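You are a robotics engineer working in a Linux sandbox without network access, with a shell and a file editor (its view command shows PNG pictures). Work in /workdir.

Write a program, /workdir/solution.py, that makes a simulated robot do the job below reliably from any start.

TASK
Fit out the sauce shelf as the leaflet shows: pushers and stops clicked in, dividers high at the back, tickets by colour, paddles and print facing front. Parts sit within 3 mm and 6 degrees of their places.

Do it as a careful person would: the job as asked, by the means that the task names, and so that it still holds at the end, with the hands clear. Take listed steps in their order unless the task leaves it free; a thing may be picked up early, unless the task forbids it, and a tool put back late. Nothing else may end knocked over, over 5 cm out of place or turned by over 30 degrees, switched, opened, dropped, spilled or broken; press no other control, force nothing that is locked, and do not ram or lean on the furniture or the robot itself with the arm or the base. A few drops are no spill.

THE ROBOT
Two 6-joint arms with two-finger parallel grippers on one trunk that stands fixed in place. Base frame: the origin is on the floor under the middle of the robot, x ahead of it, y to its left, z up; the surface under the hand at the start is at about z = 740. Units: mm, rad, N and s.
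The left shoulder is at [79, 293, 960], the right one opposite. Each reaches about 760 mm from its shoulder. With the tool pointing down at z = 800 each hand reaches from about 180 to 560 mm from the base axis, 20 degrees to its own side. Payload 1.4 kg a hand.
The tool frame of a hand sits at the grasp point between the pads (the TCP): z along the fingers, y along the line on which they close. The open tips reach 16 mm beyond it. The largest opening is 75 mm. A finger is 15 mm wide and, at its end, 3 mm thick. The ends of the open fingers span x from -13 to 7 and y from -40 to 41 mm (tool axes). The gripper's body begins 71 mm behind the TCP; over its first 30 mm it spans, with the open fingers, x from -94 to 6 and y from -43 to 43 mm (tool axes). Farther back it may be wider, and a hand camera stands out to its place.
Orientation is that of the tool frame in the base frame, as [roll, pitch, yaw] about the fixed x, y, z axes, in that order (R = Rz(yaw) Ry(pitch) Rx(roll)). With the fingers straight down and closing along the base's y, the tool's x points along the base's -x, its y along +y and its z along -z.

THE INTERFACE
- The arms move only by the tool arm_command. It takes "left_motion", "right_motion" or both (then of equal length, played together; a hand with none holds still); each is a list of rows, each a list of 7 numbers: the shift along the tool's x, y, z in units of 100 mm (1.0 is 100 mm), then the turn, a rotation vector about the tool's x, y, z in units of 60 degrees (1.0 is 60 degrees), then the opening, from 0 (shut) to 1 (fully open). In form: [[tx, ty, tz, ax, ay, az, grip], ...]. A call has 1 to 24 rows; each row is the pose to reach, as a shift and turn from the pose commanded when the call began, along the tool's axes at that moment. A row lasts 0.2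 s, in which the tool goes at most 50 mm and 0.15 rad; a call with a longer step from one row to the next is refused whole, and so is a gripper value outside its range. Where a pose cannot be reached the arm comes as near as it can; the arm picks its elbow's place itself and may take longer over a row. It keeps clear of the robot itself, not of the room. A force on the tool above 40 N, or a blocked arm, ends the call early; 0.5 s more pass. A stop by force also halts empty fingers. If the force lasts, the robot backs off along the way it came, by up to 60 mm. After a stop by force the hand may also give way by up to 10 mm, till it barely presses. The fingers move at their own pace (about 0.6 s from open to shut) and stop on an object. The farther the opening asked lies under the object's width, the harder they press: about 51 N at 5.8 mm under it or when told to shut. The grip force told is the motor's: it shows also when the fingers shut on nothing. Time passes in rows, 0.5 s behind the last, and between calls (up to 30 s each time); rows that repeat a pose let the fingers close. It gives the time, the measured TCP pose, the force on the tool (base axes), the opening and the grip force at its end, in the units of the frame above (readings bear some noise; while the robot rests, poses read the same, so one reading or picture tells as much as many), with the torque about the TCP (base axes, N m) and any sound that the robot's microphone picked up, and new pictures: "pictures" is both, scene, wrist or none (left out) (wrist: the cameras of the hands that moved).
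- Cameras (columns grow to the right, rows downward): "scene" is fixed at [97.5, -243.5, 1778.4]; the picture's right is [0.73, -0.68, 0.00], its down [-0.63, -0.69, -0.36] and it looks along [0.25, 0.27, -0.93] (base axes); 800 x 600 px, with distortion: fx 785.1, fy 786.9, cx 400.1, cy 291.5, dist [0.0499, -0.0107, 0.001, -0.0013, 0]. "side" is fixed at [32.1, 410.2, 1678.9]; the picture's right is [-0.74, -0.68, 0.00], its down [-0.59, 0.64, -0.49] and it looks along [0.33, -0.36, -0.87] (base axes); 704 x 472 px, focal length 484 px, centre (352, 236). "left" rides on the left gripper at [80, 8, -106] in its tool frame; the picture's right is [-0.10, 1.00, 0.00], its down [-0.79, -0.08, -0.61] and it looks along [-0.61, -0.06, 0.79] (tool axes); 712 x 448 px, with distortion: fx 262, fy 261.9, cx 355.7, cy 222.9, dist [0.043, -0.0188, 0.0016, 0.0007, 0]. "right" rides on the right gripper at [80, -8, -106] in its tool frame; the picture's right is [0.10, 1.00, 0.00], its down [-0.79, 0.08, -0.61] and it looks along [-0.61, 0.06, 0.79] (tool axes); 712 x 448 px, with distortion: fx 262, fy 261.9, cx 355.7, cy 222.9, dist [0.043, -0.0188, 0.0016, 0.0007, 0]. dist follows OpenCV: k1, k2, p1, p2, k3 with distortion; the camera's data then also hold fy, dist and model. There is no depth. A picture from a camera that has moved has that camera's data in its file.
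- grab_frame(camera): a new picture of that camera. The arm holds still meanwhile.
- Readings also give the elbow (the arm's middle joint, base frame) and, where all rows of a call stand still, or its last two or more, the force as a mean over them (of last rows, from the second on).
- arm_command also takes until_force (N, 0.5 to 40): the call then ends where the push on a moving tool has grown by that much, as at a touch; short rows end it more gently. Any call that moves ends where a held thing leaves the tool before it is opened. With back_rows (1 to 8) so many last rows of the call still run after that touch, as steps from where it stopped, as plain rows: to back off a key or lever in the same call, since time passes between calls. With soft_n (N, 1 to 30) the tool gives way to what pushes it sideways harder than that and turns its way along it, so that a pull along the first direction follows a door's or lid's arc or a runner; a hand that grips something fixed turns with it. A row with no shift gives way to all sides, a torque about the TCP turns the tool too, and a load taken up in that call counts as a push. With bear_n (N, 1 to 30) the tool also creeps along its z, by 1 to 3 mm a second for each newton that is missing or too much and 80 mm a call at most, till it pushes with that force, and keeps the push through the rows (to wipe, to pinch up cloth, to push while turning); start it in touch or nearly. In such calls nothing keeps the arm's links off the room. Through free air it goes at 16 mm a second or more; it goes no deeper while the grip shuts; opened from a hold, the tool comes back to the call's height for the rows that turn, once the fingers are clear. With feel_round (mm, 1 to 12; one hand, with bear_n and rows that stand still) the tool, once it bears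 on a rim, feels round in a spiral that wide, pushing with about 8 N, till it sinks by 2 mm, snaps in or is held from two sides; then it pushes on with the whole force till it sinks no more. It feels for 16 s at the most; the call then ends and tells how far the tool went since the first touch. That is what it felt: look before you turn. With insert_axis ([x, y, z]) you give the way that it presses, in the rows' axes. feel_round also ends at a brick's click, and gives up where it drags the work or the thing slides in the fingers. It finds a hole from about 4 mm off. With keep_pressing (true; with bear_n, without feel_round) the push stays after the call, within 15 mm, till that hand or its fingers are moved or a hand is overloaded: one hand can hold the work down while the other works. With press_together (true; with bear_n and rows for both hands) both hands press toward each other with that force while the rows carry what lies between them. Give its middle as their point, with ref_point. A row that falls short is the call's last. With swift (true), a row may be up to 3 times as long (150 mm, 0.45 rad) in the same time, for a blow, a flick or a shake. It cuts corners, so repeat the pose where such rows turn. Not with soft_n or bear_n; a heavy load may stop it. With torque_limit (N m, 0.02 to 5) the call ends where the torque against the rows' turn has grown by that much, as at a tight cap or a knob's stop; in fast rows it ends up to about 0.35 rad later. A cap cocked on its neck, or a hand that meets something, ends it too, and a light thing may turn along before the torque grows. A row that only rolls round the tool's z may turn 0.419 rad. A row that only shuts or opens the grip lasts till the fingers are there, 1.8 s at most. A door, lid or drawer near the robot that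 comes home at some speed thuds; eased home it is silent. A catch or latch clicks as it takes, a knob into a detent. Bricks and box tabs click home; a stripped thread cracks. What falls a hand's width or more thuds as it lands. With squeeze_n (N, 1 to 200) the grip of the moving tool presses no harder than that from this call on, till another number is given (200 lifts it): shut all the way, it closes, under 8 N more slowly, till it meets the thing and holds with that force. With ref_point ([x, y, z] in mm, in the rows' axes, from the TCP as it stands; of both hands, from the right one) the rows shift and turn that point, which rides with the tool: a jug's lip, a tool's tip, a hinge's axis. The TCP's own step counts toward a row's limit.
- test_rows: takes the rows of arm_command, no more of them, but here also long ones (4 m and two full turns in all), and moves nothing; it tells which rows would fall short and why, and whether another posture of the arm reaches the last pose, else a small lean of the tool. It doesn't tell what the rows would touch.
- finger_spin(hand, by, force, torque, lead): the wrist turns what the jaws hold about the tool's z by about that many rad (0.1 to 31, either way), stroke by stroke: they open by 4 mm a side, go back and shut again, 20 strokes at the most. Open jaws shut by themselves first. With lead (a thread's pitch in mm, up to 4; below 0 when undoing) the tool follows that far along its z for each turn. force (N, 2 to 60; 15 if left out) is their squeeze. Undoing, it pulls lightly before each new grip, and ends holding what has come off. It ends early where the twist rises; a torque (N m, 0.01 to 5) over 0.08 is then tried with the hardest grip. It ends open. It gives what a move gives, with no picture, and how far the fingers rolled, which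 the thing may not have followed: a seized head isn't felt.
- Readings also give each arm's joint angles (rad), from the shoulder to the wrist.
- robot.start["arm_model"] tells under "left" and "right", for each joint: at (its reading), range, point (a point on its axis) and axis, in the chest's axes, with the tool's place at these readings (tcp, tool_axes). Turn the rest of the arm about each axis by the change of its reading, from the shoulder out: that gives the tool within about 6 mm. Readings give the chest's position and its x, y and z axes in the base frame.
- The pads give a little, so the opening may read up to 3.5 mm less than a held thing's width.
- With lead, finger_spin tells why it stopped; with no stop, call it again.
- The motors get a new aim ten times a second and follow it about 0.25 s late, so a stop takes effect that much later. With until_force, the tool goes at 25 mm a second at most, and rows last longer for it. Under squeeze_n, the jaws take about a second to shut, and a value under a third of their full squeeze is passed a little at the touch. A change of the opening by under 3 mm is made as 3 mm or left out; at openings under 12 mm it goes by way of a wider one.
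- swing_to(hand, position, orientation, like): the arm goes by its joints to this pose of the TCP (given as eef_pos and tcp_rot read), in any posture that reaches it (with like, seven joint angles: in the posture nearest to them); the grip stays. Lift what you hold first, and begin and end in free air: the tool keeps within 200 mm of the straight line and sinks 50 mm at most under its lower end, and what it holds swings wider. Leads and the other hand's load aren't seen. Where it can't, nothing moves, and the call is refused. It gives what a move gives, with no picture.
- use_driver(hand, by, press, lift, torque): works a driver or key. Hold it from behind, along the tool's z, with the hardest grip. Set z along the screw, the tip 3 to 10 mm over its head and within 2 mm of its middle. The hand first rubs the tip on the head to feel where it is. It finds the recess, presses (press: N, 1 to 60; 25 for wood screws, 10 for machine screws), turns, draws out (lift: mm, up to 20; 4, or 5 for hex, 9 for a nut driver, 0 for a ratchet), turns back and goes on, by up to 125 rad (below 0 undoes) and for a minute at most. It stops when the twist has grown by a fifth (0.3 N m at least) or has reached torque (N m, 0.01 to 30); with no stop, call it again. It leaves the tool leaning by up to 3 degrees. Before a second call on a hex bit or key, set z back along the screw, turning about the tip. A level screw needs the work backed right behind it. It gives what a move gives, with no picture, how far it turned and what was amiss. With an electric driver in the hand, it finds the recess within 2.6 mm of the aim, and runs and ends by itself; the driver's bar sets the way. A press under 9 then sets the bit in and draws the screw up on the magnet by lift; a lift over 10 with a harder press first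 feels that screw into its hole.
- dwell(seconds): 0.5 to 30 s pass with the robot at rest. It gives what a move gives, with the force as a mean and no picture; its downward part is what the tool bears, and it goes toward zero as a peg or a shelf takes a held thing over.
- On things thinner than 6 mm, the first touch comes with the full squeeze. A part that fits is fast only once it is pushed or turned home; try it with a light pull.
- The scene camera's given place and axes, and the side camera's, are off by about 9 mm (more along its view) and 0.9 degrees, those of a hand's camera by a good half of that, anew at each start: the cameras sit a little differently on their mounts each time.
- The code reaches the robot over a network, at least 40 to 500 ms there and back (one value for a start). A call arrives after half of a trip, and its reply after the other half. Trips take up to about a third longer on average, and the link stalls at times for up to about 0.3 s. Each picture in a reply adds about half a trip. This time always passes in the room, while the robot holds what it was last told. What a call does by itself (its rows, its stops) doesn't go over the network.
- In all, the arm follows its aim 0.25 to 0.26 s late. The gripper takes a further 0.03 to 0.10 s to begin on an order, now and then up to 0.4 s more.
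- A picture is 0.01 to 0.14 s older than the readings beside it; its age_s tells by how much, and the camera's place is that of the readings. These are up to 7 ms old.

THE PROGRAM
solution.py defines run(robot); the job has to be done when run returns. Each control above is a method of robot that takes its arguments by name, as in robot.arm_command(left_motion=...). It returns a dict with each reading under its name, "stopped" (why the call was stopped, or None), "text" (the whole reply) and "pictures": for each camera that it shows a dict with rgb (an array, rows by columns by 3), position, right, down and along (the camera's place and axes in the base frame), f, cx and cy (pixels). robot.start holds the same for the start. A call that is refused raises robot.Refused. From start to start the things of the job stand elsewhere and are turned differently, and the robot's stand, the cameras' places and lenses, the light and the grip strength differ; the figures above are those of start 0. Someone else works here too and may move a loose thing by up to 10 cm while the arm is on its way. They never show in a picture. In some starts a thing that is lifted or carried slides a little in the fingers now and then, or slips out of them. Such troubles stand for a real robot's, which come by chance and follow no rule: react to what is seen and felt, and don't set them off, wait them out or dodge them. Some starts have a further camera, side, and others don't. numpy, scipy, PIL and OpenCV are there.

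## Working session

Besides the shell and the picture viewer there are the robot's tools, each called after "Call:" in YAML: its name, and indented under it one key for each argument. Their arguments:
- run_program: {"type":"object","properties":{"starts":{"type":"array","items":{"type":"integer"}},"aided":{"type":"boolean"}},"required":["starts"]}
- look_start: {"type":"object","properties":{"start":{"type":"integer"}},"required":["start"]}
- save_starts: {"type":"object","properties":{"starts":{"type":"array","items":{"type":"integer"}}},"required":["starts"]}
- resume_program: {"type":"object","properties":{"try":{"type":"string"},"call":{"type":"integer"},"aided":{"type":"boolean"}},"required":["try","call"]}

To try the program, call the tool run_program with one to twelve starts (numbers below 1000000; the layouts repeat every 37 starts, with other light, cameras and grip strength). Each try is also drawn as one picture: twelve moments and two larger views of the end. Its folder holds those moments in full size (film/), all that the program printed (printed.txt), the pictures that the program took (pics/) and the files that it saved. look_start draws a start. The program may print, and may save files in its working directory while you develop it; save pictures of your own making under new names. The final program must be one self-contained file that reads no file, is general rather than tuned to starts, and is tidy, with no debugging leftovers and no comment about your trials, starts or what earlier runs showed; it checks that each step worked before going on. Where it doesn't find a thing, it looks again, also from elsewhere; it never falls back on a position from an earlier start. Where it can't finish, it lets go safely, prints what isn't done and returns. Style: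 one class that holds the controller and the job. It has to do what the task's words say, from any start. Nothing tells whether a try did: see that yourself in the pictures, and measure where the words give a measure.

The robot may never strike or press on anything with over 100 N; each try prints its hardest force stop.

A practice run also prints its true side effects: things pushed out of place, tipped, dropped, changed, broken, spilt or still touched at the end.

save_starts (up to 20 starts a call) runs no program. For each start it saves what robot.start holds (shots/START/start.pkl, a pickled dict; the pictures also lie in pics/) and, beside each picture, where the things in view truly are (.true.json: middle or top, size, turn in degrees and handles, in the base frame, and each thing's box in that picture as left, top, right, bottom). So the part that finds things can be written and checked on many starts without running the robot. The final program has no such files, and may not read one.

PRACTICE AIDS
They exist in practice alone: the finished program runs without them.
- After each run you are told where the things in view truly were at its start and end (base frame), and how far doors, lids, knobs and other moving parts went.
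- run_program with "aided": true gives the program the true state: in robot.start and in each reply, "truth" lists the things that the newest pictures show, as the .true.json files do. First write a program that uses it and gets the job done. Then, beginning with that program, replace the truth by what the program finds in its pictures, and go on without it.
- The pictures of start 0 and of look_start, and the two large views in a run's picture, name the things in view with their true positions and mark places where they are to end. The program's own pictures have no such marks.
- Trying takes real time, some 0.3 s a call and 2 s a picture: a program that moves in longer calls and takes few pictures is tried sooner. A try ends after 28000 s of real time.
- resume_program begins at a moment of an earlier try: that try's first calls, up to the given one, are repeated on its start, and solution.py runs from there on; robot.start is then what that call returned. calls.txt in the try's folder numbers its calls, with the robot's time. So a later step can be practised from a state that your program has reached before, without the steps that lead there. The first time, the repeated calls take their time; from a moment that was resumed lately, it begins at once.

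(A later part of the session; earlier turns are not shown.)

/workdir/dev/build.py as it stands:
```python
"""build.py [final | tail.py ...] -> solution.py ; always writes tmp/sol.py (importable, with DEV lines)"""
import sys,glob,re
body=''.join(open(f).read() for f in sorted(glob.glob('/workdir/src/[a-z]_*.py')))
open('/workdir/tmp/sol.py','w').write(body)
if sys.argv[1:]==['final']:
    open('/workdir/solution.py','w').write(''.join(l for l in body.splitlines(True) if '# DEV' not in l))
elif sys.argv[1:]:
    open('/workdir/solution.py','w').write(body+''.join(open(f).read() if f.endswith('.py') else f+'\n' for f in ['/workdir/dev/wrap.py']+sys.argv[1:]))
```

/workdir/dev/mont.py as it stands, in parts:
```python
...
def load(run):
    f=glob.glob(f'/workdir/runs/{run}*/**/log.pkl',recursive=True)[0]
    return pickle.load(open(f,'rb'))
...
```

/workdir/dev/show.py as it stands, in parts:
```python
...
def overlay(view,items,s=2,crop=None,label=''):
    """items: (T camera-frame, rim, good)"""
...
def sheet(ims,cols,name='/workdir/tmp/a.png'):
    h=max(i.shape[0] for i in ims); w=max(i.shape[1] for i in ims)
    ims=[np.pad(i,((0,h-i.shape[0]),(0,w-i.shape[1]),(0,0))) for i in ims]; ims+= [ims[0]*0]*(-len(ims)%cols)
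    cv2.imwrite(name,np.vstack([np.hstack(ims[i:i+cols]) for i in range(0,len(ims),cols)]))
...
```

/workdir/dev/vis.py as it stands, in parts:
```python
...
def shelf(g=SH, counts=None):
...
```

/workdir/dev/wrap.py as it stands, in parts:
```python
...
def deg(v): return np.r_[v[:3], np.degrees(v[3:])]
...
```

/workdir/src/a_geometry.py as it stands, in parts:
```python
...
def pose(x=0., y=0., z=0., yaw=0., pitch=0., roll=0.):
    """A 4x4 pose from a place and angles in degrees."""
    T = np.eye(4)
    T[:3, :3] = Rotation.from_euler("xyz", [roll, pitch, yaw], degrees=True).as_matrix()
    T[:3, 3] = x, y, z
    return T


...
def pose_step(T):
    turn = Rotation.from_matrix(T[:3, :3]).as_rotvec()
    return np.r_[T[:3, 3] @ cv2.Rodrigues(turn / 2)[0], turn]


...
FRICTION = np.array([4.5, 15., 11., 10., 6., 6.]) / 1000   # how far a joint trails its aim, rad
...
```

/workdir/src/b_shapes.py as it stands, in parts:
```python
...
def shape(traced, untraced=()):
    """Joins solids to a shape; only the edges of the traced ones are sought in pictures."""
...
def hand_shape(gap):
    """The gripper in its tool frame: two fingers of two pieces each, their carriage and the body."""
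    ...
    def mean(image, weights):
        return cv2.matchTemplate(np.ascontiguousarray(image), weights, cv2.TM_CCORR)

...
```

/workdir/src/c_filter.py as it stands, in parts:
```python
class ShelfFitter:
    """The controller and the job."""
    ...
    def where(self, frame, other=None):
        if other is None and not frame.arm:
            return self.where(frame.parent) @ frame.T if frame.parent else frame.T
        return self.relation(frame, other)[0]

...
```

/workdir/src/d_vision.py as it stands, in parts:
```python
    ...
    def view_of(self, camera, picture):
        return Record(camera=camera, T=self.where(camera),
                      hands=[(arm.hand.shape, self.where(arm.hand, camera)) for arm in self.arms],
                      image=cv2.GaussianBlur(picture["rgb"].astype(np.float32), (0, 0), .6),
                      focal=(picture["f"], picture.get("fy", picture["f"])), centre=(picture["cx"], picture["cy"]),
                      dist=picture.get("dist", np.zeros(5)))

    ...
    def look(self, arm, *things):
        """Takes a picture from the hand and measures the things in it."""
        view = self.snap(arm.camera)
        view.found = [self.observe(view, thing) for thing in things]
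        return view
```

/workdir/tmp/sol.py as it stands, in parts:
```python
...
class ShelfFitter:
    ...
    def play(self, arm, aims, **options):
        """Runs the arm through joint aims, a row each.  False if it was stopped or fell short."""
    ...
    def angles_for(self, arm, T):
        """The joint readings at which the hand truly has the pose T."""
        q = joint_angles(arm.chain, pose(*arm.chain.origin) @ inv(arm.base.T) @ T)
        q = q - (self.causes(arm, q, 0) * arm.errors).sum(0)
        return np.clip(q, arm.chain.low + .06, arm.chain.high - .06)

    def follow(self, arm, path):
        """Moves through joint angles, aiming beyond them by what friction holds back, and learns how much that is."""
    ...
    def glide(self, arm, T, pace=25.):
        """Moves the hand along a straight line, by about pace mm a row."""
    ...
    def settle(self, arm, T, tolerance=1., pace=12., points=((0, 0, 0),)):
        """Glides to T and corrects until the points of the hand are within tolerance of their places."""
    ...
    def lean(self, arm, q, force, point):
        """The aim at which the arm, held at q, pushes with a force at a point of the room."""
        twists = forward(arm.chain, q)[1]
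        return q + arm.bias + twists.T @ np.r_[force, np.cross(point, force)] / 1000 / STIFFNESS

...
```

```bash
cd /workdir && ls runs/010_start0/pics | head -8; cut -c1-210 runs/010_start0/log.txt; cat >> dev/show.py <<'EOF'
import pickle,glob,zlib,os
class Run:
    def __init__(s,name):
        s.dir=sorted(glob.glob(f'/workdir/runs/{name}*'))[0]; d=pickle.load(open(s.dir+'/log.pkl','rb')); s.start=d['start']; s.log=d['log']; s.marks=d['marks']
        s.snaps={e[1]:e for e in s.log if e[0]=='snap'}
        files=[f for f in sorted(glob.glob(s.dir+'/pics/*.png')) if not os.path.basename(f).startswith('000')]
        s.files=dict(zip(s.snaps,files[-len(s.snaps):]))
    def fitter(s,b):
        F=ShelfFitter(Record(start=s.start)); forms=[f.shape for f in F.frames]; F.__dict__.update(pickle.loads(b))
        for f,x in zip(F.frames,forms): f.shape=x
        for a in F.arms: a.hand.shape=hand_shape(F.reading[a.side+'_finger_gap'])
        F.notes=[]; F.note=lambda *a:F.notes.append(a); return F
    def at(s,n):
        e=s.snaps[n]; F=s.fitter(zlib.decompress(e[4])); cam=[f for f in F.frames if f.name==e[2]][0]
        return F,F.view_of(cam,dict(e[3],rgb=cv2.imread(s.files[n])[:,:,::-1]))
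    def show(s,n,scale=1,crop=None,first=None):
        F,v=s.at(n); fits=[e for e in s.log if e[0]=='fit' and e[1]==n]; fits=list({e[2]:e for e in fits}.values())
        if first: fits.sort(key=lambda e:not e[2].startswith(first))
        return overlay(v,[(e[3],Record(points=e[4]),e[5]) for e in fits],scale,crop if fits else None,'%d '%n+' '.join('%s:%.2f'%(e[2],e[5].mean()) for e in fits))
if __name__=='__main__':
    R=Run(sys.argv[1]); mode=sys.argv[2]; ns=[int(a) for a in sys.argv[3:]]
    if mode=='full': sheet([R.show(n) for n in ns],2)
    elif mode=='big': sheet([R.show(n,2) for n in ns],1)
    else: sheet([R.show(n,2.5,(470,400),mode) for n in ns],3)
EOF
```

```text
000_left.json
000_left.png
000_right.json
000_right.png
000_scene.json
000_scene.png
000_side.json
000_side.png
[3]    try shelf0 [406.83  72.   740.  ] [0. 0. 1.] 0.80 0.83
[3]   fit shelf0 OK  sh 0.83 n 1129 blur 17.1 chi 2 [ 0.89  1.13 -4.9   0.46 -0.48 -0.21]
[3]    try rack0 [ 458. -224.  740.] [0. 0. 1.] 0.77 0.99
[3]   fit rack0 OK  sh 0.94 n 159 blur 6.6 chi 2 [ 2.84 -1.46 -0.94  0.13  0.14 -0.61]
[3]    try rack1 [395. 376. 740.] [0. 0. 1.] 0.74 0.89
[3]   fit rack1 OK  sh 0.64 n 182 blur 6.0 chi 12 [ 0.59  2.62 -1.69 -0.34 -0.15  0.22]
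[5]   fit hand0 OK  sh 0.96 n 167 blur 8.7 chi 4 [ 4.03 -1.39 -6.06  0.65 -0.35  0.17]
[5]   fit shelf0 OK  sh 0.97 n 1015 blur 33.3 chi 1 [  1.98 -12.34  -0.73  -1.06   1.1    1.8 ]
[5]   fit shelf0 OK  sh 0.97 n 1015 blur 3.9 chi 1 [ 0.22 -0.52 -0.1   0.31  0.39  0.17]
[5]   fit rack1 OK  sh 0.91 n 66 blur 0.4 chi 9 [ 0.31  1.04  0.32  0.03  0.05 -0.28]
[8]   fit hand0 OK  sh 0.93 n 178 blur 0.4 chi 1 [ 0.07  0.02 -0.03  0.02 -0.08  0.14]
[8]   fit shelf0 OK  sh 0.97 n 915 blur 2.1 chi 11 [ 1.42  1.15 -1.25  0.5  -0.67  0.18]
[12]   fit hand0 OK  sh 0.85 n 177 blur 0.3 chi 1 [ 0.03 -0.08  0.05  0.03 -0.08  0.  ]
[12]   fit shelf0 OK  sh 0.93 n 794 blur 2.1 chi 3 [-0.99 -1.22 -0.6  -0.29  0.07 -0.07]
[12]   fit rack1 OK  sh 0.98 n 83 blur 0.5 chi 51 [ 1.63  1.24  1.81  0.15  0.02 -0.34]
[16]   fit hand0 OK  sh 0.96 n 174 blur 0.3 chi 1 [ 0.11  0.06 -0.14  0.03 -0.01  0.07]
[16]   fit shelf0 OK  sh 0.97 n 658 blur 2.1 chi 11 [-1.19 -0.26  0.96 -0.35  0.24 -0.11]
[16]   fit rack1 BAD sh 0.55 n 42 blur 0.4 chi 15 [-0.32  0.71  0.67  0.04 -0.03  0.18]
[20]   fit hand1 OK  sh 0.97 n 169 blur 8.7 chi 3 [-0.61 -2.17  0.34  0.06 -0.87  0.12]
[20]   fit shelf0 OK  sh 0.91 n 1031 blur 32.8 chi 3 [ -4.61 -15.37  -7.62   0.44   3.87  -0.9 ]
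[20]   fit shelf0 OK  sh 0.91 n 1032 blur 3.9 chi 1 [ 0.76 -0.34  0.3   0.47  0.69  0.14]
[20]   fit rack0 BAD sh 0.52 n 126 blur 0.5 chi 72 [ 4.25  1.14 -0.59  0.1   0.13  0.48]
[22]   fit hand1 OK  sh 0.91 n 176 blur 0.3 chi 1 [ 0.04  0.01  0.06 -0.04 -0.12 -0.01]
[22]   fit shelf0 OK  sh 0.98 n 938 blur 2.2 chi 5 [-0.97  0.43 -0.8  -0.42 -0.19  0.05]
[24]   fit hand1 OK  sh 0.89 n 190 blur 0.3 chi 1 [ 0.03  0.06  0.08  0.03 -0.09  0.08]
[24]   fit shelf0 OK  sh 0.96 n 808 blur 2.2 chi 6 [-0.95  1.8   0.    0.34 -0.16  0.3 ]
[24]   fit rack0 BAD sh 0.30 n 76 blur 0.4 chi 81 [ 4.5   1.17 -0.44  0.1   0.09  0.62]
[26]   fit hand1 OK  sh 0.96 n 172 blur 0.3 chi 1 [ 0.1  -0.04 -0.09  0.02 -0.04 -0.03]
[26]   fit shelf0 OK  sh 0.96 n 738 blur 2.1 chi 5 [ 0.24 -0.4   0.2   0.01  0.21 -0.15]
[26]   fit rack0 OK  sh 0.60 n 72 blur 0.4 chi 23 [-0.67  0.45 -1.62  0.21  0.09  0.03]
[26] MARK surveyed
[28]   fit shelf0 OK  sh 0.89 n 572 blur 3.6 chi 3 [ 0.71  0.88  3.73  0.28 -0.26  0.06]
[28]   fit rack0 OK  sh 0.58 n 71 blur 0.3 chi 3 [ 0.58  0.19  0.19 -0.03  0.01  0.23]
[31]   fit rack0 OK  sh 0.56 n 124 blur 1.8 chi 29 [ 2.95  1.97 -1.23  0.45  0.08  0.09]
[31]    try pusher0 [ 294.59 -143.01  740.  ] [0. 0. 1.] 0.79 0.00
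[31]    try pusher0 [ 271.42 -133.51  762.  ] [1. 0. 0.] 0.67 0.00
[31]    try pusher0 [ 271.42 -146.5   762.  ] [1. 0. 0.] 0.64 0.00
[31]    try pusher0 [ 293.69 -144.34  740.  ] [0. 0. 1.] 0.63 0.00
[31]    try pusher0 [ 292.43 -169.52  762.  ] [1. 0. 0.] 0.61 0.00
[31]    try pusher0 [ 278.92 -160.02  762.  ] [1. 0. 0.] 0.61 0.00
[31]    try pusher0 [ 263.5  -170.24  760.78] [-0.26  0.97  0.  ] 0.60 0.37
[31]    try pusher0 [ 290.43 -112.5   762.  ] [1. 0. 0.] 0.59 0.00
[31]    try pusher0 [ 255.69 -227.68  740.  ] [0. 0. 1.] 0.59 0.85
[31]    try pusher0 [ 228.7  -233.01  762.  ] [1. 0. 0.] 0.55 0.41
[31]    try pusher0 [ 250.65 -204.83  760.78] [-0.26  0.97  0.  ] 0.54 0.41
[31]    try pusher0 [ 241.31 -212.62  762.  ] [1. 0. 0.] 0.54 0.55
[31]    try pusher0 [ 271.54 -225.96  760.78] [-0.26  0.97  0.  ] 0.54 0.34
[31]    try pusher0 [ 267.05 -215.97  759.55] [-0.98 -0.   -0.18] 0.53 0.34
[31]    try pusher0 [ 237.74 -211.83  760.78] [-0.26 -0.97  0.  ] 0.53 0.41
[31]    try pusher0 [ 212.61 -236.72  759.55] [-0.98 -0.   -0.18] 0.53 0.35
[31]   fit pusher0 OK  sh 0.87 n 215 blur 6.1 chi 1 [-2.12 -3.31 -0.15 -0.07  0.03 -2.66]
[31]    try pusher1 [ 294.59 -143.01  740.  ] [0. 0. 1.] 0.79 0.00
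[31]    try pusher1 [ 271.42 -133.51  762.  ] [1. 0. 0.] 0.67 0.00
[31]    try pusher1 [ 271.42 -146.5   762.  ] [1. 0. 0.] 0.64 0.00
[31]    try pusher1 [ 293.69 -144.34  740.  ] [0. 0. 1.] 0.63 0.00
[31]    try pusher1 [ 292.43 -169.52  762.  ] [1. 0. 0.] 0.61 0.00
[31]    try pusher1 [ 278.92 -160.02  762.  ] [1. 0. 0.] 0.61 0.00
[31]    try pusher1 [ 263.5  -170.24  760.78] [-0.26  0.97  0.  ] 0.60 0.00
[31]    try pusher1 [ 290.43 -112.5   762.  ] [1. 0. 0.] 0.59 0.00
[31]    try pusher1 [ 314.55 -347.4   762.  ] [1. 0. 0.] 0.63 0.87
[31]    try pusher1 [ 291.23 -313.71  740.  ] [0. 0. 1.] 0.61 0.28
[31]    try pusher1 [ 294.64 -308.3   740.  ] [0. 0. 1.] 0.60 0.39
[31]    try pusher1 [ 281.31 -290.62  762.  ] [1. 0. 0.] 0.59 0.63
[31]    try pusher1 [ 271.42 -322.5   762.  ] [1. 0. 0.] 0.58 0.57
[31]    try pusher1 [ 318.95 -297.99  762.  ] [1. 0. 0.] 0.58 0.43
[31]    try pusher1 [ 296.36 -309.29  740.  ] [0. 0. 1.] 0.57 0.31
[31]    try pusher1 [ 278.92 -338.02  762.  ] [1. 0. 0.] 0.57 0.61
[31]   fit pusher1 OK  sh 0.87 n 178 blur 8.7 chi 1 [ 0.29  1.82 -3.46  3.53 -0.05  0.07]
[31]    try pusher2 [ 294.59 -143.01  740.  ] [0. 0. 1.] 0.79 0.00
[31]    try pusher2 [ 271.42 -133.51  762.  ] [1. 0. 0.] 0.67 0.00
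[31]    try pusher2 [ 271.42 -146.5   762.  ] [1. 0. 0.] 0.64 0.00
[31]    try pusher2 [ 293.69 -144.34  740.  ] [0. 0. 1.] 0.63 0.00
[31]    try pusher2 [ 292.43 -169.52  762.  ] [1. 0. 0.] 0.61 0.00
[31]    try pusher2 [ 278.92 -160.02  762.  ] [1. 0. 0.] 0.61 0.00
[31]    try pusher2 [ 263.5  -170.24  760.78] [-0.26  0.97  0.  ] 0.60 0.00
[31]    try pusher2 [ 290.43 -112.5   762.  ] [1. 0. 0.] 0.59 0.00
[31]    try pusher2 [ 155.25 -465.3   759.55] [-0.98 -0.   -0.18] 0.43 0.00
[31]    try pusher2 [ 123.23 -511.71  740.  ] [0. 0. 1.] 0.42 0.00
[31]    try pusher2 [ 100.7  -483.44  760.78] [-0.26 -0.97  0.  ] 0.40 0.00
[31]    try pusher2 [ 142.97 -504.13  759.55] [-0.98 -0.   -0.18] 0.40 0.00
[31]    try pusher2 [ 157.17 -481.44  760.78] [-0.26  0.97  0.  ] 0.40 0.00
[31]    try pusher2 [ 484.01 -113.01  759.55] [-0.98 -0.   -0.18] 0.40 0.00
[31]    try pusher2 [ 291.26 -308.77  740.  ] [0. 0. 1.] 0.58 0.50
[31]    try pusher2 [ 256.32 -300.05  760.78] [-0.26  0.97  0.  ] 0.51 0.33
[31]    try pusher2 [ 294.4  -275.44  760.78] [-0.26 -0.97  0.  ] 0.50 0.36
[31]    try pusher2 [ 293.69 -306.34  740.  ] [0. 0. 1.] 0.49 0.30
[31]    try pusher2 [ 257.74 -318.18  760.78] [-0.26  0.97  0.  ] 0.48 0.25
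[31]    try pusher2 [ 293.93 -309.66  740.  ] [0. 0. 1.] 0.48 0.25
[31]    try pusher2 [ 304.78 -281.3   760.78] [-0.26 -0.97  0.  ] 0.48 0.25
[31]    try pusher2 [ 281.31 -284.62  762.  ] [1. 0. 0.] 0.47 0.45
[31]    try pusher2 [ 117.93 -333.08  759.55] [-0.98 -0.   -0.18] 0.51 0.09
[31]    try pusher2 [ 117.93 -274.93  759.55] [-0.98 -0.   -0.18] 0.49 0.11
[31]    try pusher2 [ 118.65 -335.19  760.78] [-0.26 -0.97  0.  ] 0.47 0.10
[31]    try pusher2 [ 118.65 -274.83  760.78] [-0.26  0.97  0.  ] 0.46 0.21
[31]    try pusher2 [ 105.5  -334.24  760.78] [-0.26  0.97  0.  ] 0.46 0.09
[31]    try pusher2 [ 107.5  -279.77  760.78] [-0.26 -0.97  0.  ] 0.45 0.15
[31]    try pusher2 [ 135.17 -317.44  760.78] [-0.26  0.97  0.  ] 0.44 0.10
[31]    try pusher2 [  97.28 -307.01  740.  ] [0. 0. 1.] 0.44 0.07
[31] MARK pushers
[34]   fit rack0 OK  sh 0.89 n 128 blur 1.6 chi 9 [ 0.04  0.36  1.81 -0.13 -0.22  0.29]
[34]   fit stop0 OK  sh 1.00 n 96 blur 1.3 chi 2 [ 0.19 -0.4  -0.31 -0.19 -0.75 -0.06]
[34]   fit stop1 OK  sh 0.95 n 65 blur 0.9 chi 1 [ 0.02 -0.22 -0.19 -0.28 -0.49 -0.14]
[34]   fit stop2 OK  sh 1.00 n 94 blur 0.7 chi 0 [ 0.08  0.09 -0.   -0.32  0.15 -0.17]
[34]   fit ticket0 OK  sh 0.87 n 70 blur 1.1 chi 5 [ 0.22  0.17 -0.26  0.35 -0.29  1.  ]
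[34]   fit ticket1 OK  sh 1.00 n 47 blur 0.7 chi 1 [ 0.08  0.35 -0.1  -0.54 -0.33  0.2 ]
[35] settle [ 0.25  0.54 -0.35] [-2.12  0.9  -2.85  0.42 -5.53 -7.78] [ 0.12 -1.79 -4.07  1.17  1.82 -2.03] [ 4.75 15.1  10.41  9.73  6.65  6.96]
[36]   fit rack0 OK  sh 0.88 n 117 blur 0.7 chi 5 [-0.26 -0.48  0.4  -0.11 -0.1   0.01]
[36]   fit stop0 OK  sh 1.00 n 96 blur 0.4 chi 1 [ 0.22 -0.13 -0.13 -0.12 -0.13 -0.09]
[37] settle [-0.42  0.51 -0.58] [-0.3   1.36 -3.07  3.79  1.    6.91] [ 0.01 -1.08 -6.21  3.6   1.85  2.49] [ 4.75 15.1  10.41  9.73  6.65  6.96]
[38] settle [ 0.08  1.21 -0.36] [ 3.77 -0.79  1.49 -4.71  0.51 -3.04] [ 1.09 -1.63 -5.16  0.29  2.19  0.27] [ 4.62 14.95 10.11  8.78  6.73  6.33]
[39] settle [-1.1  -0.22 -0.69] [-1.76  0.06  4.38 -2.73 -1.49 -3.08] [-0.13 -1.6  -2.18 -1.64  1.56 -1.91] [ 4.28 14.94 10.94  9.33  6.62  6.95]
[40] settle [ 0.48 -0.35  0.94] [-0.08 -1.09 -3.91  5.   -0.06  0.44] [-0.18 -1.67 -4.91  1.85  1.54 -1.65] [ 4.29 14.94 10.16  8.34  6.63  6.88]
[41] settle [0.97 0.62 0.47] [ 0.86  0.04  0.69 -4.46  1.33  1.13] [-0.11 -1.66 -4.43 -1.29  1.63 -1.22] [ 4.29 14.94 10.02  7.44  6.62  6.95]
[42] settle [-1.52 -0.54 -0.45] [-1.44  1.17 -1.45  7.59 -0.67 -0.23] [-0.95 -1.62 -5.2   4.01  1.21 -1.4 ] [ 4.08 14.94  9.85  5.93  6.51  6.9 ]
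[43]   fit hand1 OK  sh 0.95 n 170 blur 0.3 chi 0 [-0.02  0.03 -0.01 -0.   -0.02  0.  ]
[43]   fit rack0 OK  sh 0.86 n 94 blur 1.5 chi 1 [ 0.4   0.07  0.27  0.   -0.16  0.09]
[43]   fit stop0 OK  sh 1.00 n 68 blur 0.4 chi 2 [ 0.34 -0.08 -0.27  0.02  0.02 -0.05]
[44] settle [ 0.41 -0.03 -0.54] [ 0.82  0.48 -0.04 -2.36  0.45  1.27] [-0.37 -1.3  -5.22  2.27  1.52 -0.64] [ 3.92 15.03  9.86  5.43  6.43  6.7 ]
[47]   fit rack0 OK  sh 0.87 n 101 blur 1.1 chi 1 [-0.53 -0.33  0.01 -0.07  0.06  0.02]
[47]   fit stop0 OK  sh 1.00 n 87 blur 2.1 chi 1 [ 0.17 -0.83  0.34  0.37 -0.54  0.39]
[51]   fit shelf0 OK  sh 0.94 n 863 blur 1.7 chi 3 [0.05 0.99 0.32 0.04 0.03 0.03]
[51]   fit stop0 OK  sh 1.00 n 38 blur 0.3 chi 0 [-0.07 -0.01 -0.03 -0.06  0.21 -0.03]
[52] settle [ 0.07  0.8  -1.2 ] [ 1.09  1.22  0.42 -4.88  2.34  0.41] [ 1.59 -2.88 -2.62 -4.35  6.65 -0.45] [ 3.63 14.01  9.82  5.6   6.43  6.68]
[53] settle [-1.14  0.56 -0.7 ] [-0.84  0.69 -0.85  1.23 -4.8   0.21] [ 1.07 -2.42 -2.95 -3.5   3.29 -0.37] [ 3.49 14.13  9.76  5.36  5.47  6.69]
[54] settle [-1.45  0.89 -0.18] [ 4.15 -1.02  0.85  0.47  0.14  0.04] [ 3.49 -2.96 -2.45 -3.19  3.39 -0.36] [ 2.91 14.01  9.65  5.44  5.44  6.69]
[55] settle [-0.6   0.1  -0.14] [-1.17  1.48 -0.43  0.79 -1.14  0.96] [ 2.68 -2.04 -2.71 -2.87  3.23 -0.32] [ 2.68 13.77  9.59  5.49  5.44  6.69]
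[56] settle [-0.05 -0.56 -0.32] [-0.95  0.54 -1.65  2.48 -1.74 -2.79] [ 2.07 -1.67 -3.34 -1.47  2.1  -2.04] [ 2.84 13.88  9.68  5.82  5.74  6.26]
[57] settle [ 0.01 -0.24 -0.18] [ 0.19 -0.16 -0.08  0.83  0.47  2.11] [ 2.19 -1.74 -3.4  -0.89  2.42 -0.56] [ 2.81 13.86  9.7   5.98  5.65  5.84]
[58]   fit shelf0 OK  sh 0.94 n 729 blur 1.3 chi 6 [-0.24  0.49 -0.21 -0.15 -0.06  0.11]
[58]   fit stop0 OK  sh 1.00 n 58 blur 0.3 chi 0 [-0.04 -0.01 -0.02 -0.03  0.11  0.02]
[59] settle [-0.65 -0.9  -1.07] [-1.46  0.1   1.51  0.12 -0.43 -0.66] [ 1.2  -1.66 -2.36 -0.82  2.13 -1.04] [ 2.53 13.89 10.    5.96  5.56  5.7 ]
[60] settle [ 0.03  1.08 -0.  ] [ 2.47  0.37 -1.58 -2.05  0.19 -1.4 ] [ 2.91 -1.62 -3.45 -1.07  2.21 -1.77] [ 2.06 13.89  9.7   5.95  5.55  5.85]
[61] settle [-0.74 -0.55 -0.5 ] [-1.95  0.88 -0.22  3.36 -2.46  0.3 ] [ 1.57 -1.32 -3.6   1.26  1.77 -1.58] [ 1.8  13.93  9.74  5.29  5.52  5.8 ]
[62] settle [ 0.26 -1.08 -0.39] [-0.88  0.36 -0.91  2.75  2.93  3.  ] [ 0.98 -1.1  -3.8   3.18  3.83 -0.73] [ 1.97 13.98  9.76  5.84  4.93  5.9 ]
[63] settle [ 0.28  1.12 -1.08] [ 1.7   1.01  2.58 -7.76 -0.8   1.78] [ 2.01 -0.77 -2.25 -2.26  3.29  0.51] [ 1.8  14.03  9.38  4.28  4.77  6.25]
[64] settle [ 0.17 -0.27  0.23] [-2.01 -0.77 -2.58  3.    0.09 -1.26] [ 0.65 -1.24 -4.07 -0.17  3.35 -0.38] [ 1.8  13.91  8.86  4.    4.76  6.  ]
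[64] MARK above
```

```bash
cd /workdir && ls runs/010_start0/pics | tail -5; python dev/show.py 010 full 20 31 34 47 51 58
```

```text
060_right.png
064_right.json
064_right.png
072_right.json
072_right.png
```

View /workdir/tmp/a.png

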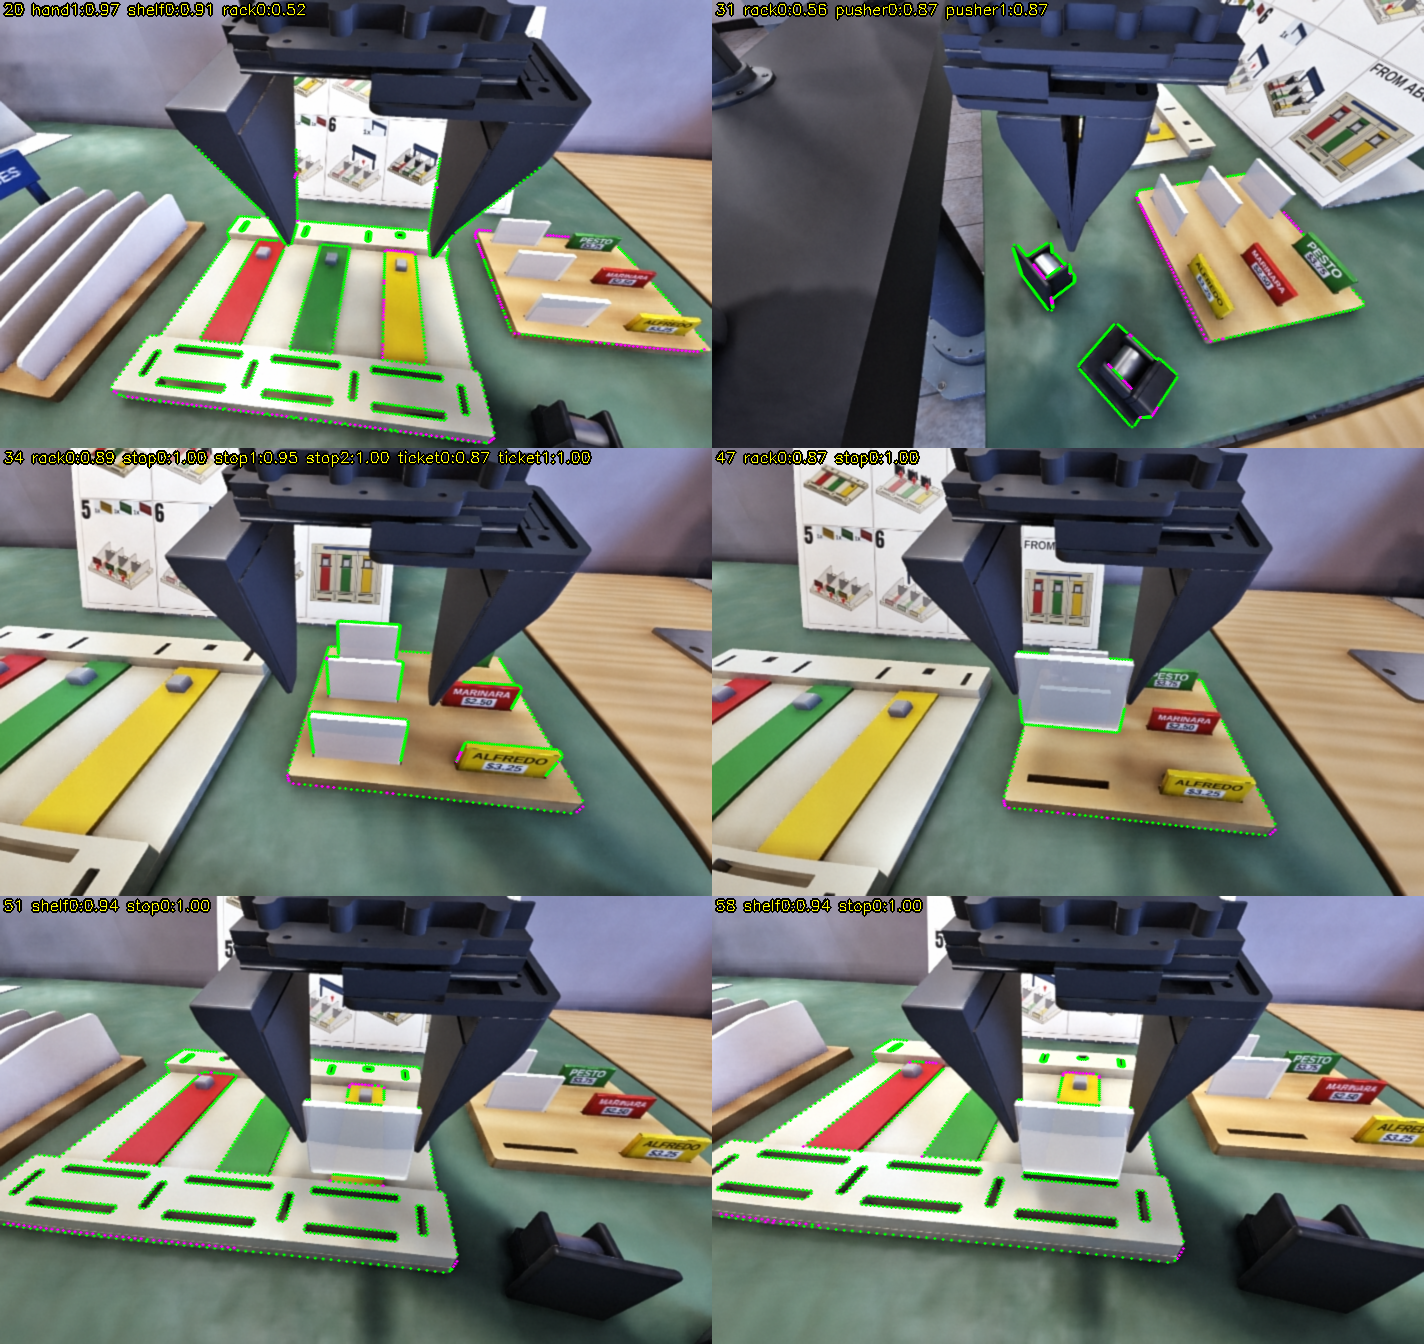

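```bash
cd /workdir && cat > dev/resume.py <<'EOF'
"""resume.py RUN CALL -> tmp/resume.py"""
import sys,pickle,glob,zlib,base64
d=pickle.load(open(sorted(glob.glob(f'/workdir/runs/{sys.argv[1]}*'))[0]+'/log.pkl','rb'))
if len(sys.argv)<3: print([(m[0],*m[1]) for m in d['marks']]); sys.exit()
m=[m for m in d['marks'] if m[0]==int(sys.argv[2])][-1]
open('/workdir/tmp/resume.py','w').write('RESUME = %r\n'%base64.b64encode(zlib.compress(pickle.dumps((d['start'],m[0],m[2])))))
EOF
cat > dev/x2.py <<'EOF'
def main(F):
    arm = F.right; part = arm.load; S = F.shelf.T @ pose(-79, -88, 20)
    goal = lambda x, y, h: S @ pose(x, y, h) @ inv(part.T)
    err = lambda: deg(pose_step(inv(S) @ F.where(part)))
    for x, y in ((2, 0), (1.2, 0), (-1.2, 0), (-2, 0), (0, 2), (0, -1.2), (0, 0), (0, 0)):
        F.glide(arm, pose(z=5 - err()[2]) @ F.where(arm.hand), 4)
        F.settle(arm, goal(x, y, 1.5), .5, points=[part.T[:3, 3]]); print('try', x, y, err())
        q = F.angles_for(arm, goal(x, y, -3)); F.follow(arm, np.linspace(arm.q, q, 3)[1:]); print('   0', err()); base = arm.aim - q - arm.bias
        for f in (2, 5):
            if err()[2] < -3: break
            F.play(arm, [F.lean(arm, q, [0, 0, -f], S[:3, 3]) + base]); print('  ', f, err(), F.reading.get('sound'))
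    if err()[2] < -3:
        q = arm.q
        for f in (3, 6, 10, 14, 18, 22, 26, 30, 15, 0):
            F.play(arm, np.linspace(arm.aim, F.lean(arm, q, [0, 0, -f], S[:3, 3]), 3)[1:]); print('  ', f, err(), F.reading['right_contact_force'], [(k, v) for k, v in F.reading.items() if 'sound' in k or 'heard' in k], 'click' in F.reading['text'])
    F.look(arm, F.shelf, part); print(err())
EOF
python dev/resume.py 010 64 && python dev/build.py tmp/resume.py dev/x2.py; tail -2 runs/010_start0/calls.txt
```

```text
63 104.4 s arm_command
64 105.2 s arm_command
```

Call:
resume_program:
  try: "010_start0"
  call: 64

```text
start 0: the program ran to its end; ended at 161 s after 67 calls; force stops 0; side effects: lanes stop is still touched; picture: runs/011_start0/film.png
truly, at the start (base frame, mm): lane divider middle [400.0, 281.0, 775.0], turned -90.0 degrees; lane divider middle [400.0, 323.0, 775.0], turned -90.0 degrees; lane divider middle [400.0, 365.0, 775.0], turned -90.0 degrees; lane divider middle [400.0, 407.0, 775.0], turned -90.0 degrees; marinara ticket middle [465.0, -283.0, 758.0], turned -90.0 degrees; pesto ticket middle [525.0, -283.0, 758.0], turned -90.0 degrees; alfredo ticket middle [405.0, -283.0, 758.0], turned -90.0 degrees; header sign middle [400.0, 453.0, 800.0], turned 0.0 degrees; pusher middle [302.0, -149.0, 769.0], turned -97.0 degrees; front stop middle [405.0, -187.0, 766.0], turned -90.0 degrees; pusher middle [259.0, -238.0, 769.0], turned -63.0 degrees; front stop middle [465.0, -187.0, 766.0], turned -90.0 degrees; pusher middle [307.0, -332.0, 759.0], turned -147.0 degrees; front stop middle [525.0, -187.0, 766.0], turned -90.0 degrees; sauce shelf middle [410.0, 60.0, 752.0], turned -90.0 degrees; punch carrier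 middle [445.0, -685.0, 751.0], turned -90.0 degrees
truly, at the end (base frame, mm): lane divider middle [400.0, 281.0, 775.0], turned -90.0 degrees; lane divider middle [400.0, 323.0, 775.0], turned -90.0 degrees; lane divider middle [400.0, 365.0, 775.0], turned -90.0 degrees; lane divider middle [400.0, 407.0, 775.0], turned -90.0 degrees; marinara ticket middle [465.0, -283.0, 758.0], turned -90.0 degrees; pesto ticket middle [525.0, -283.0, 758.0], turned -90.0 degrees; alfredo ticket middle [405.0, -283.0, 758.0], turned -90.0 degrees; header sign middle [400.0, 453.0, 800.0], turned 0.0 degrees; pusher middle [302.0, -149.0, 769.0], turned -97.0 degrees; front stop middle [333.0, -26.0, 788.0], turned -90.0 degrees; pusher middle [259.0, -238.0, 769.0], turned -63.0 degrees; front stop middle [465.0, -187.0, 766.0], turned -90.0 degrees; pusher middle [307.0, -332.0, 759.0], turned -147.0 degrees; front stop middle [525.0, -187.0, 766.0], turned -90.0 degrees; sauce shelf middle [410.0, 60.0, 752.0], turned -90.0 degrees; sealed dip cup middle [285.0, 598.0, 760.0], turned -90.0 degrees
try 2 0 [ 2.03 -0.35  0.81 -0.12  0.06  0.08]
   0 [ 0.88 -1.18 -4.28 -0.19  0.19 -0.23]
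try 1.2 0 [ 1.39 -0.45  1.56 -0.04  0.08 -0.08]
   0 [ 2.08 -0.12 -0.16  0.23 -0.26 -0.02]
   2 [ 0.42  0.01 -4.14  0.02  0.09  0.07] None
try -1.2 0 [-0.34  0.15  0.99 -0.05  0.18  0.04]
   0 [ 0.14  1.2  -0.27  0.12 -0.16  0.05]
   2 [-0.53  0.19 -3.57 -0.02 -0.37  0.03] None
try -2 0 [-3.59 -1.04  1.01 -0.15  0.12  0.  ]
   0 [-1.79 -0.42  0.7   0.07 -0.09 -0.01]
   2 [-1.25 -0.72  0.93  0.16 -0.12 -0.03] None
   5 [-1.75  0.02  1.2   0.04 -0.18  0.02] None
try 0 2 [-0.11  1.08  1.01 -0.11  0.09  0.04]
   0 [ 1.23  3.61  0.43  0.32 -0.39  0.18]
   2 [ 1.71  3.25  0.65  0.29 -0.43  0.01] None
   5 [ 1.46  4.24  1.21  0.41 -0.61  0.18] None
try 0 -1.2 [ 0.05 -0.32  2.21  0.08 -0.14  0.08]
   0 [ 1.11 -1.22 -0.11  0.32 -0.44  0.11]
   2 [ 0.85 -1.03 -3.86  0.16 -0.22  0.05] None
try 0 0 [ 0.42  0.6   1.24  0.23 -0.13 -0.  ]
   0 [-0.29 -0.34 -0.86  0.    0.04  0.02]
   2 [ 0.35 -0.46 -4.18  0.07  0.1  -0.  ] None
try 0 0 [ 0.25  0.26  1.96 -0.07 -0.1  -0.13]
   0 [ 3.06  2.45  0.93  0.48 -0.47 -0.23]
   2 [ 2.02  3.45  1.04  0.5  -0.57  0.01] None
   5 [ 2.95  2.78  1.33  0.51 -0.48 -0.06] None
[ 2.24  2.56  0.79  0.48 -0.38 -0.07]
calls 131 robot t 160.8 real 51 in calls 50
```

```bash
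cd /workdir && cat > dev/x3.py <<'EOF'
def main(F):
    arm = F.right; D = []
    F.glide(arm, pose(z=25) @ F.where(arm.hand), 8); a0 = arm.q.copy()
    def go(tag, aims): F.play(arm, aims); D.append((tag, (arm.aim - a0) * 1000, (arm.q - a0) * 1000, F.reading['right_joint angles'], F.reading['right_eef_pos']))
    for k in range(6): go('hold', [a0])
    ramp = np.r_[np.arange(1, 9), np.arange(7, -9, -1), np.arange(-7, 1)] / 4
    for r in ramp: go('all', [a0 + r * FRICTION * [1, 0, 0, 1, 1, 1]])
    for r in ramp: go('big', [a0 + r * FRICTION * [0, 1, -1, 0, 0, 0]])
    for r in (2, -2, 2, -2, 2, -2): go('jump', [a0 + r * FRICTION * [1, 1, -1, 1, 1, 1]])
    for r in (2, -2, 2, -2, 2, -2): go('slow', np.linspace(arm.aim, a0 + r * FRICTION * [1, 1, -1, 1, 1, 1], 9)[1:])
    pickle.dump(D, open('D.pkl', 'wb'))
EOF
python dev/build.py tmp/resume.py dev/x3.py
```

```text
(no output)
```

Call:
resume_program:
  try: "010_start0"
  call: 64

```text
start 0: the program ran to its end; ended at 179 s after 83 calls; force stops 0; side effects: lanes stop is still touched; picture: runs/012_start0/film.png
truly, at the start (base frame, mm): lane divider middle [400.0, 281.0, 775.0], turned -90.0 degrees; lane divider middle [400.0, 323.0, 775.0], turned -90.0 degrees; lane divider middle [400.0, 365.0, 775.0], turned -90.0 degrees; lane divider middle [400.0, 407.0, 775.0], turned -90.0 degrees; marinara ticket middle [465.0, -283.0, 758.0], turned -90.0 degrees; pesto ticket middle [525.0, -283.0, 758.0], turned -90.0 degrees; alfredo ticket middle [405.0, -283.0, 758.0], turned -90.0 degrees; header sign middle [400.0, 453.0, 800.0], turned 0.0 degrees; pusher middle [302.0, -149.0, 769.0], turned -97.0 degrees; front stop middle [405.0, -187.0, 766.0], turned -90.0 degrees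; pusher middle [259.0, -238.0, 769.0], turned -63.0 degrees; front stop middle [465.0, -187.0, 766.0], turned -90.0 degrees; pusher middle [307.0, -332.0, 759.0], turned -147.0 degrees; front stop middle [525.0, -187.0, 766.0], turned -90.0 degrees; sauce shelf middle [410.0, 60.0, 752.0], turned -90.0 degrees; punch carrier middle [445.0, -685.0, 751.0], turned -90.0 degrees
truly, at the end (base frame, mm): lane divider middle [400.0, 281.0, 775.0], turned -90.0 degrees; lane divider middle [400.0, 323.0, 775.0], turned -90.0 degrees; lane divider middle [400.0, 365.0, 775.0], turned -90.0 degrees; lane divider middle [400.0, 407.0, 775.0], turned -90.0 degrees; marinara ticket middle [465.0, -283.0, 758.0], turned -90.0 degrees; pesto ticket middle [525.0, -283.0, 758.0], turned -90.0 degrees; alfredo ticket middle [405.0, -283.0, 758.0], turned -90.0 degrees; header sign middle [400.0, 453.0, 800.0], turned 0.0 degrees; pusher middle [302.0, -149.0, 769.0], turned -97.0 degrees; front stop middle [330.0, -28.0, 818.0], turned -90.0 degrees; pusher middle [259.0, -238.0, 769.0], turned -63.0 degrees; front stop middle [465.0, -187.0, 766.0], turned -90.0 degrees; pusher middle [307.0, -332.0, 759.0], turned -147.0 degrees; front stop middle [525.0, -187.0, 766.0], turned -90.0 degrees; sauce shelf middle [410.0, 60.0, 752.0], turned -90.0 degrees; sealed dip cup middle [285.0, 598.0, 760.0], turned -90.0 degrees
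calls 147 robot t 178.8 real 57 in calls 57
```

```bash
cd /workdir && cat > tmp/plot.py <<'EOF'
import pickle,numpy as np,cv2,sys,glob
D=pickle.load(open(glob.glob(f'runs/{sys.argv[1]}*/D.pkl')[0],'rb')); n=len(D); H=170; S=float(sys.argv[2]) if len(sys.argv)>2 else 1
im=np.full((H*6,n*14+20,3),255,np.uint8)
for j in range(6):
    s=[8,2.6,3.5,4,6,6][j]*S; y0=H*j+H//2
    for g in range(-30,31,5):
        if abs(g*s)<H/2: cv2.line(im,(0,int(y0-g*s)),(im.shape[1],int(y0-g*s)),(215,215,215) if g else (120,120,120),1)
    for k,c in ((1,(255,0,0)),(2,(0,0,255))):
        P=np.array([(10+14*i,y0-d[k][j]*s) for i,d in enumerate(D)],np.int32); cv2.polylines(im,[P],False,c,1,cv2.LINE_AA)
        for p in P: cv2.circle(im,tuple(map(int,p)),2,c,-1)
cv2.imwrite('tmp/a.png',im)
EOF
python tmp/plot.py 012
```

```text
(no output)
```

View /workdir/tmp/a.png

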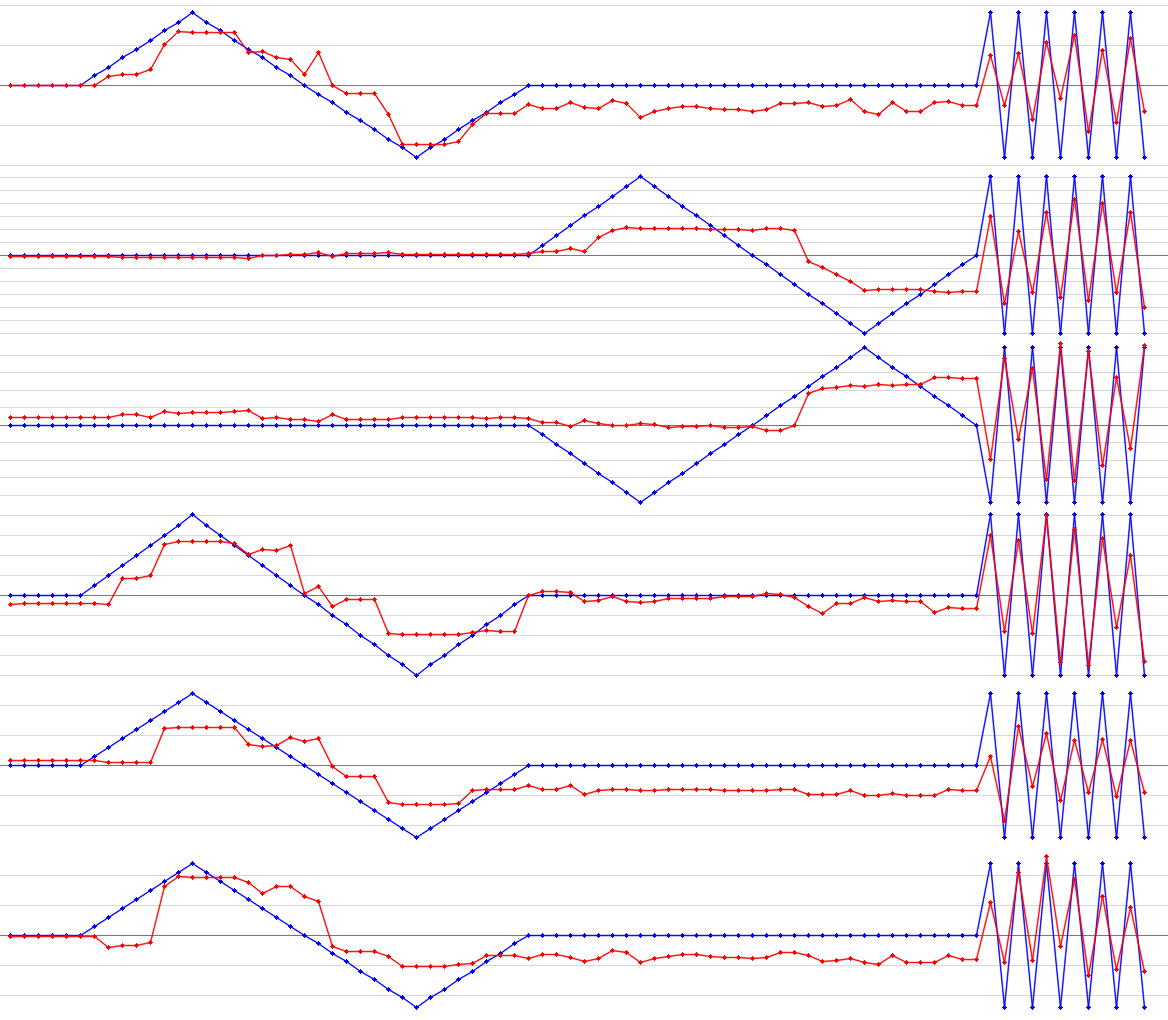

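```bash
cd /workdir && cat > dev/x2.py <<'EOF'
def main(F):
    arm = F.right; part = arm.load; S = F.shelf.T @ pose(-79, -88, 20)
    goal = lambda x, y, h, a=0: S @ pose(x, y, h, a) @ inv(part.T)
    err = lambda: deg(pose_step(inv(S) @ F.where(part)))[[0, 1, 2, 5]]
    for amp, down in ((0, 3), (.6, 3), (1.2, 3)):
      for x, y in ((3, 0), (-3, 2), (0, -3), (2, 3)):
        F.glide(arm, pose(z=6 - err()[2]) @ F.where(arm.hand), 6)
        F.glide(arm, goal(x, y, 3), 6); q = F.angles_for(arm, goal(x, y, -2))
        F.play(arm, np.linspace(arm.aim, F.lean(arm, q, [0, 0, -down], S[:3, 3]), 3)[1:]); o = [err()]
        q = F.angles_for(arm, goal(0, 0, -2)); push = np.zeros(2)
        for k in range(8):
            if err()[2] < -2: break
            push += -.2 * np.clip(err()[:2], -2, 2)
            ring = [(1, 0), (0, 1), (-1, 0), (0, -1), (0, 0)] if amp else [(0, 0)]
            F.play(arm, [F.lean(arm, q, [*(push + amp * np.array(r)), -down], S[:3, 3]) for r in ring]); o.append(err())
        print(amp, *np.round(o, 1))
    if err()[2] < -2:
        q = F.angles_for(arm, pose(z=-12 - err()[2]) @ F.where(arm.hand))
        for f in (3, 6, 10, 14, 18, 22, 26, 30, 15, 0):
            F.play(arm, np.linspace(arm.aim, F.lean(arm, q, [0, 0, -f], S[:3, 3]), 3)[1:]); print('  ', f, err(), F.reading['right_contact_force'], [l for l in F.reading['text'].split('\n') if 'click' in l or 'sound' in l])
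    F.look(arm, F.shelf, part); print(err())
EOF
python dev/build.py tmp/resume.py dev/x2.py
```

```text
(no output)
```

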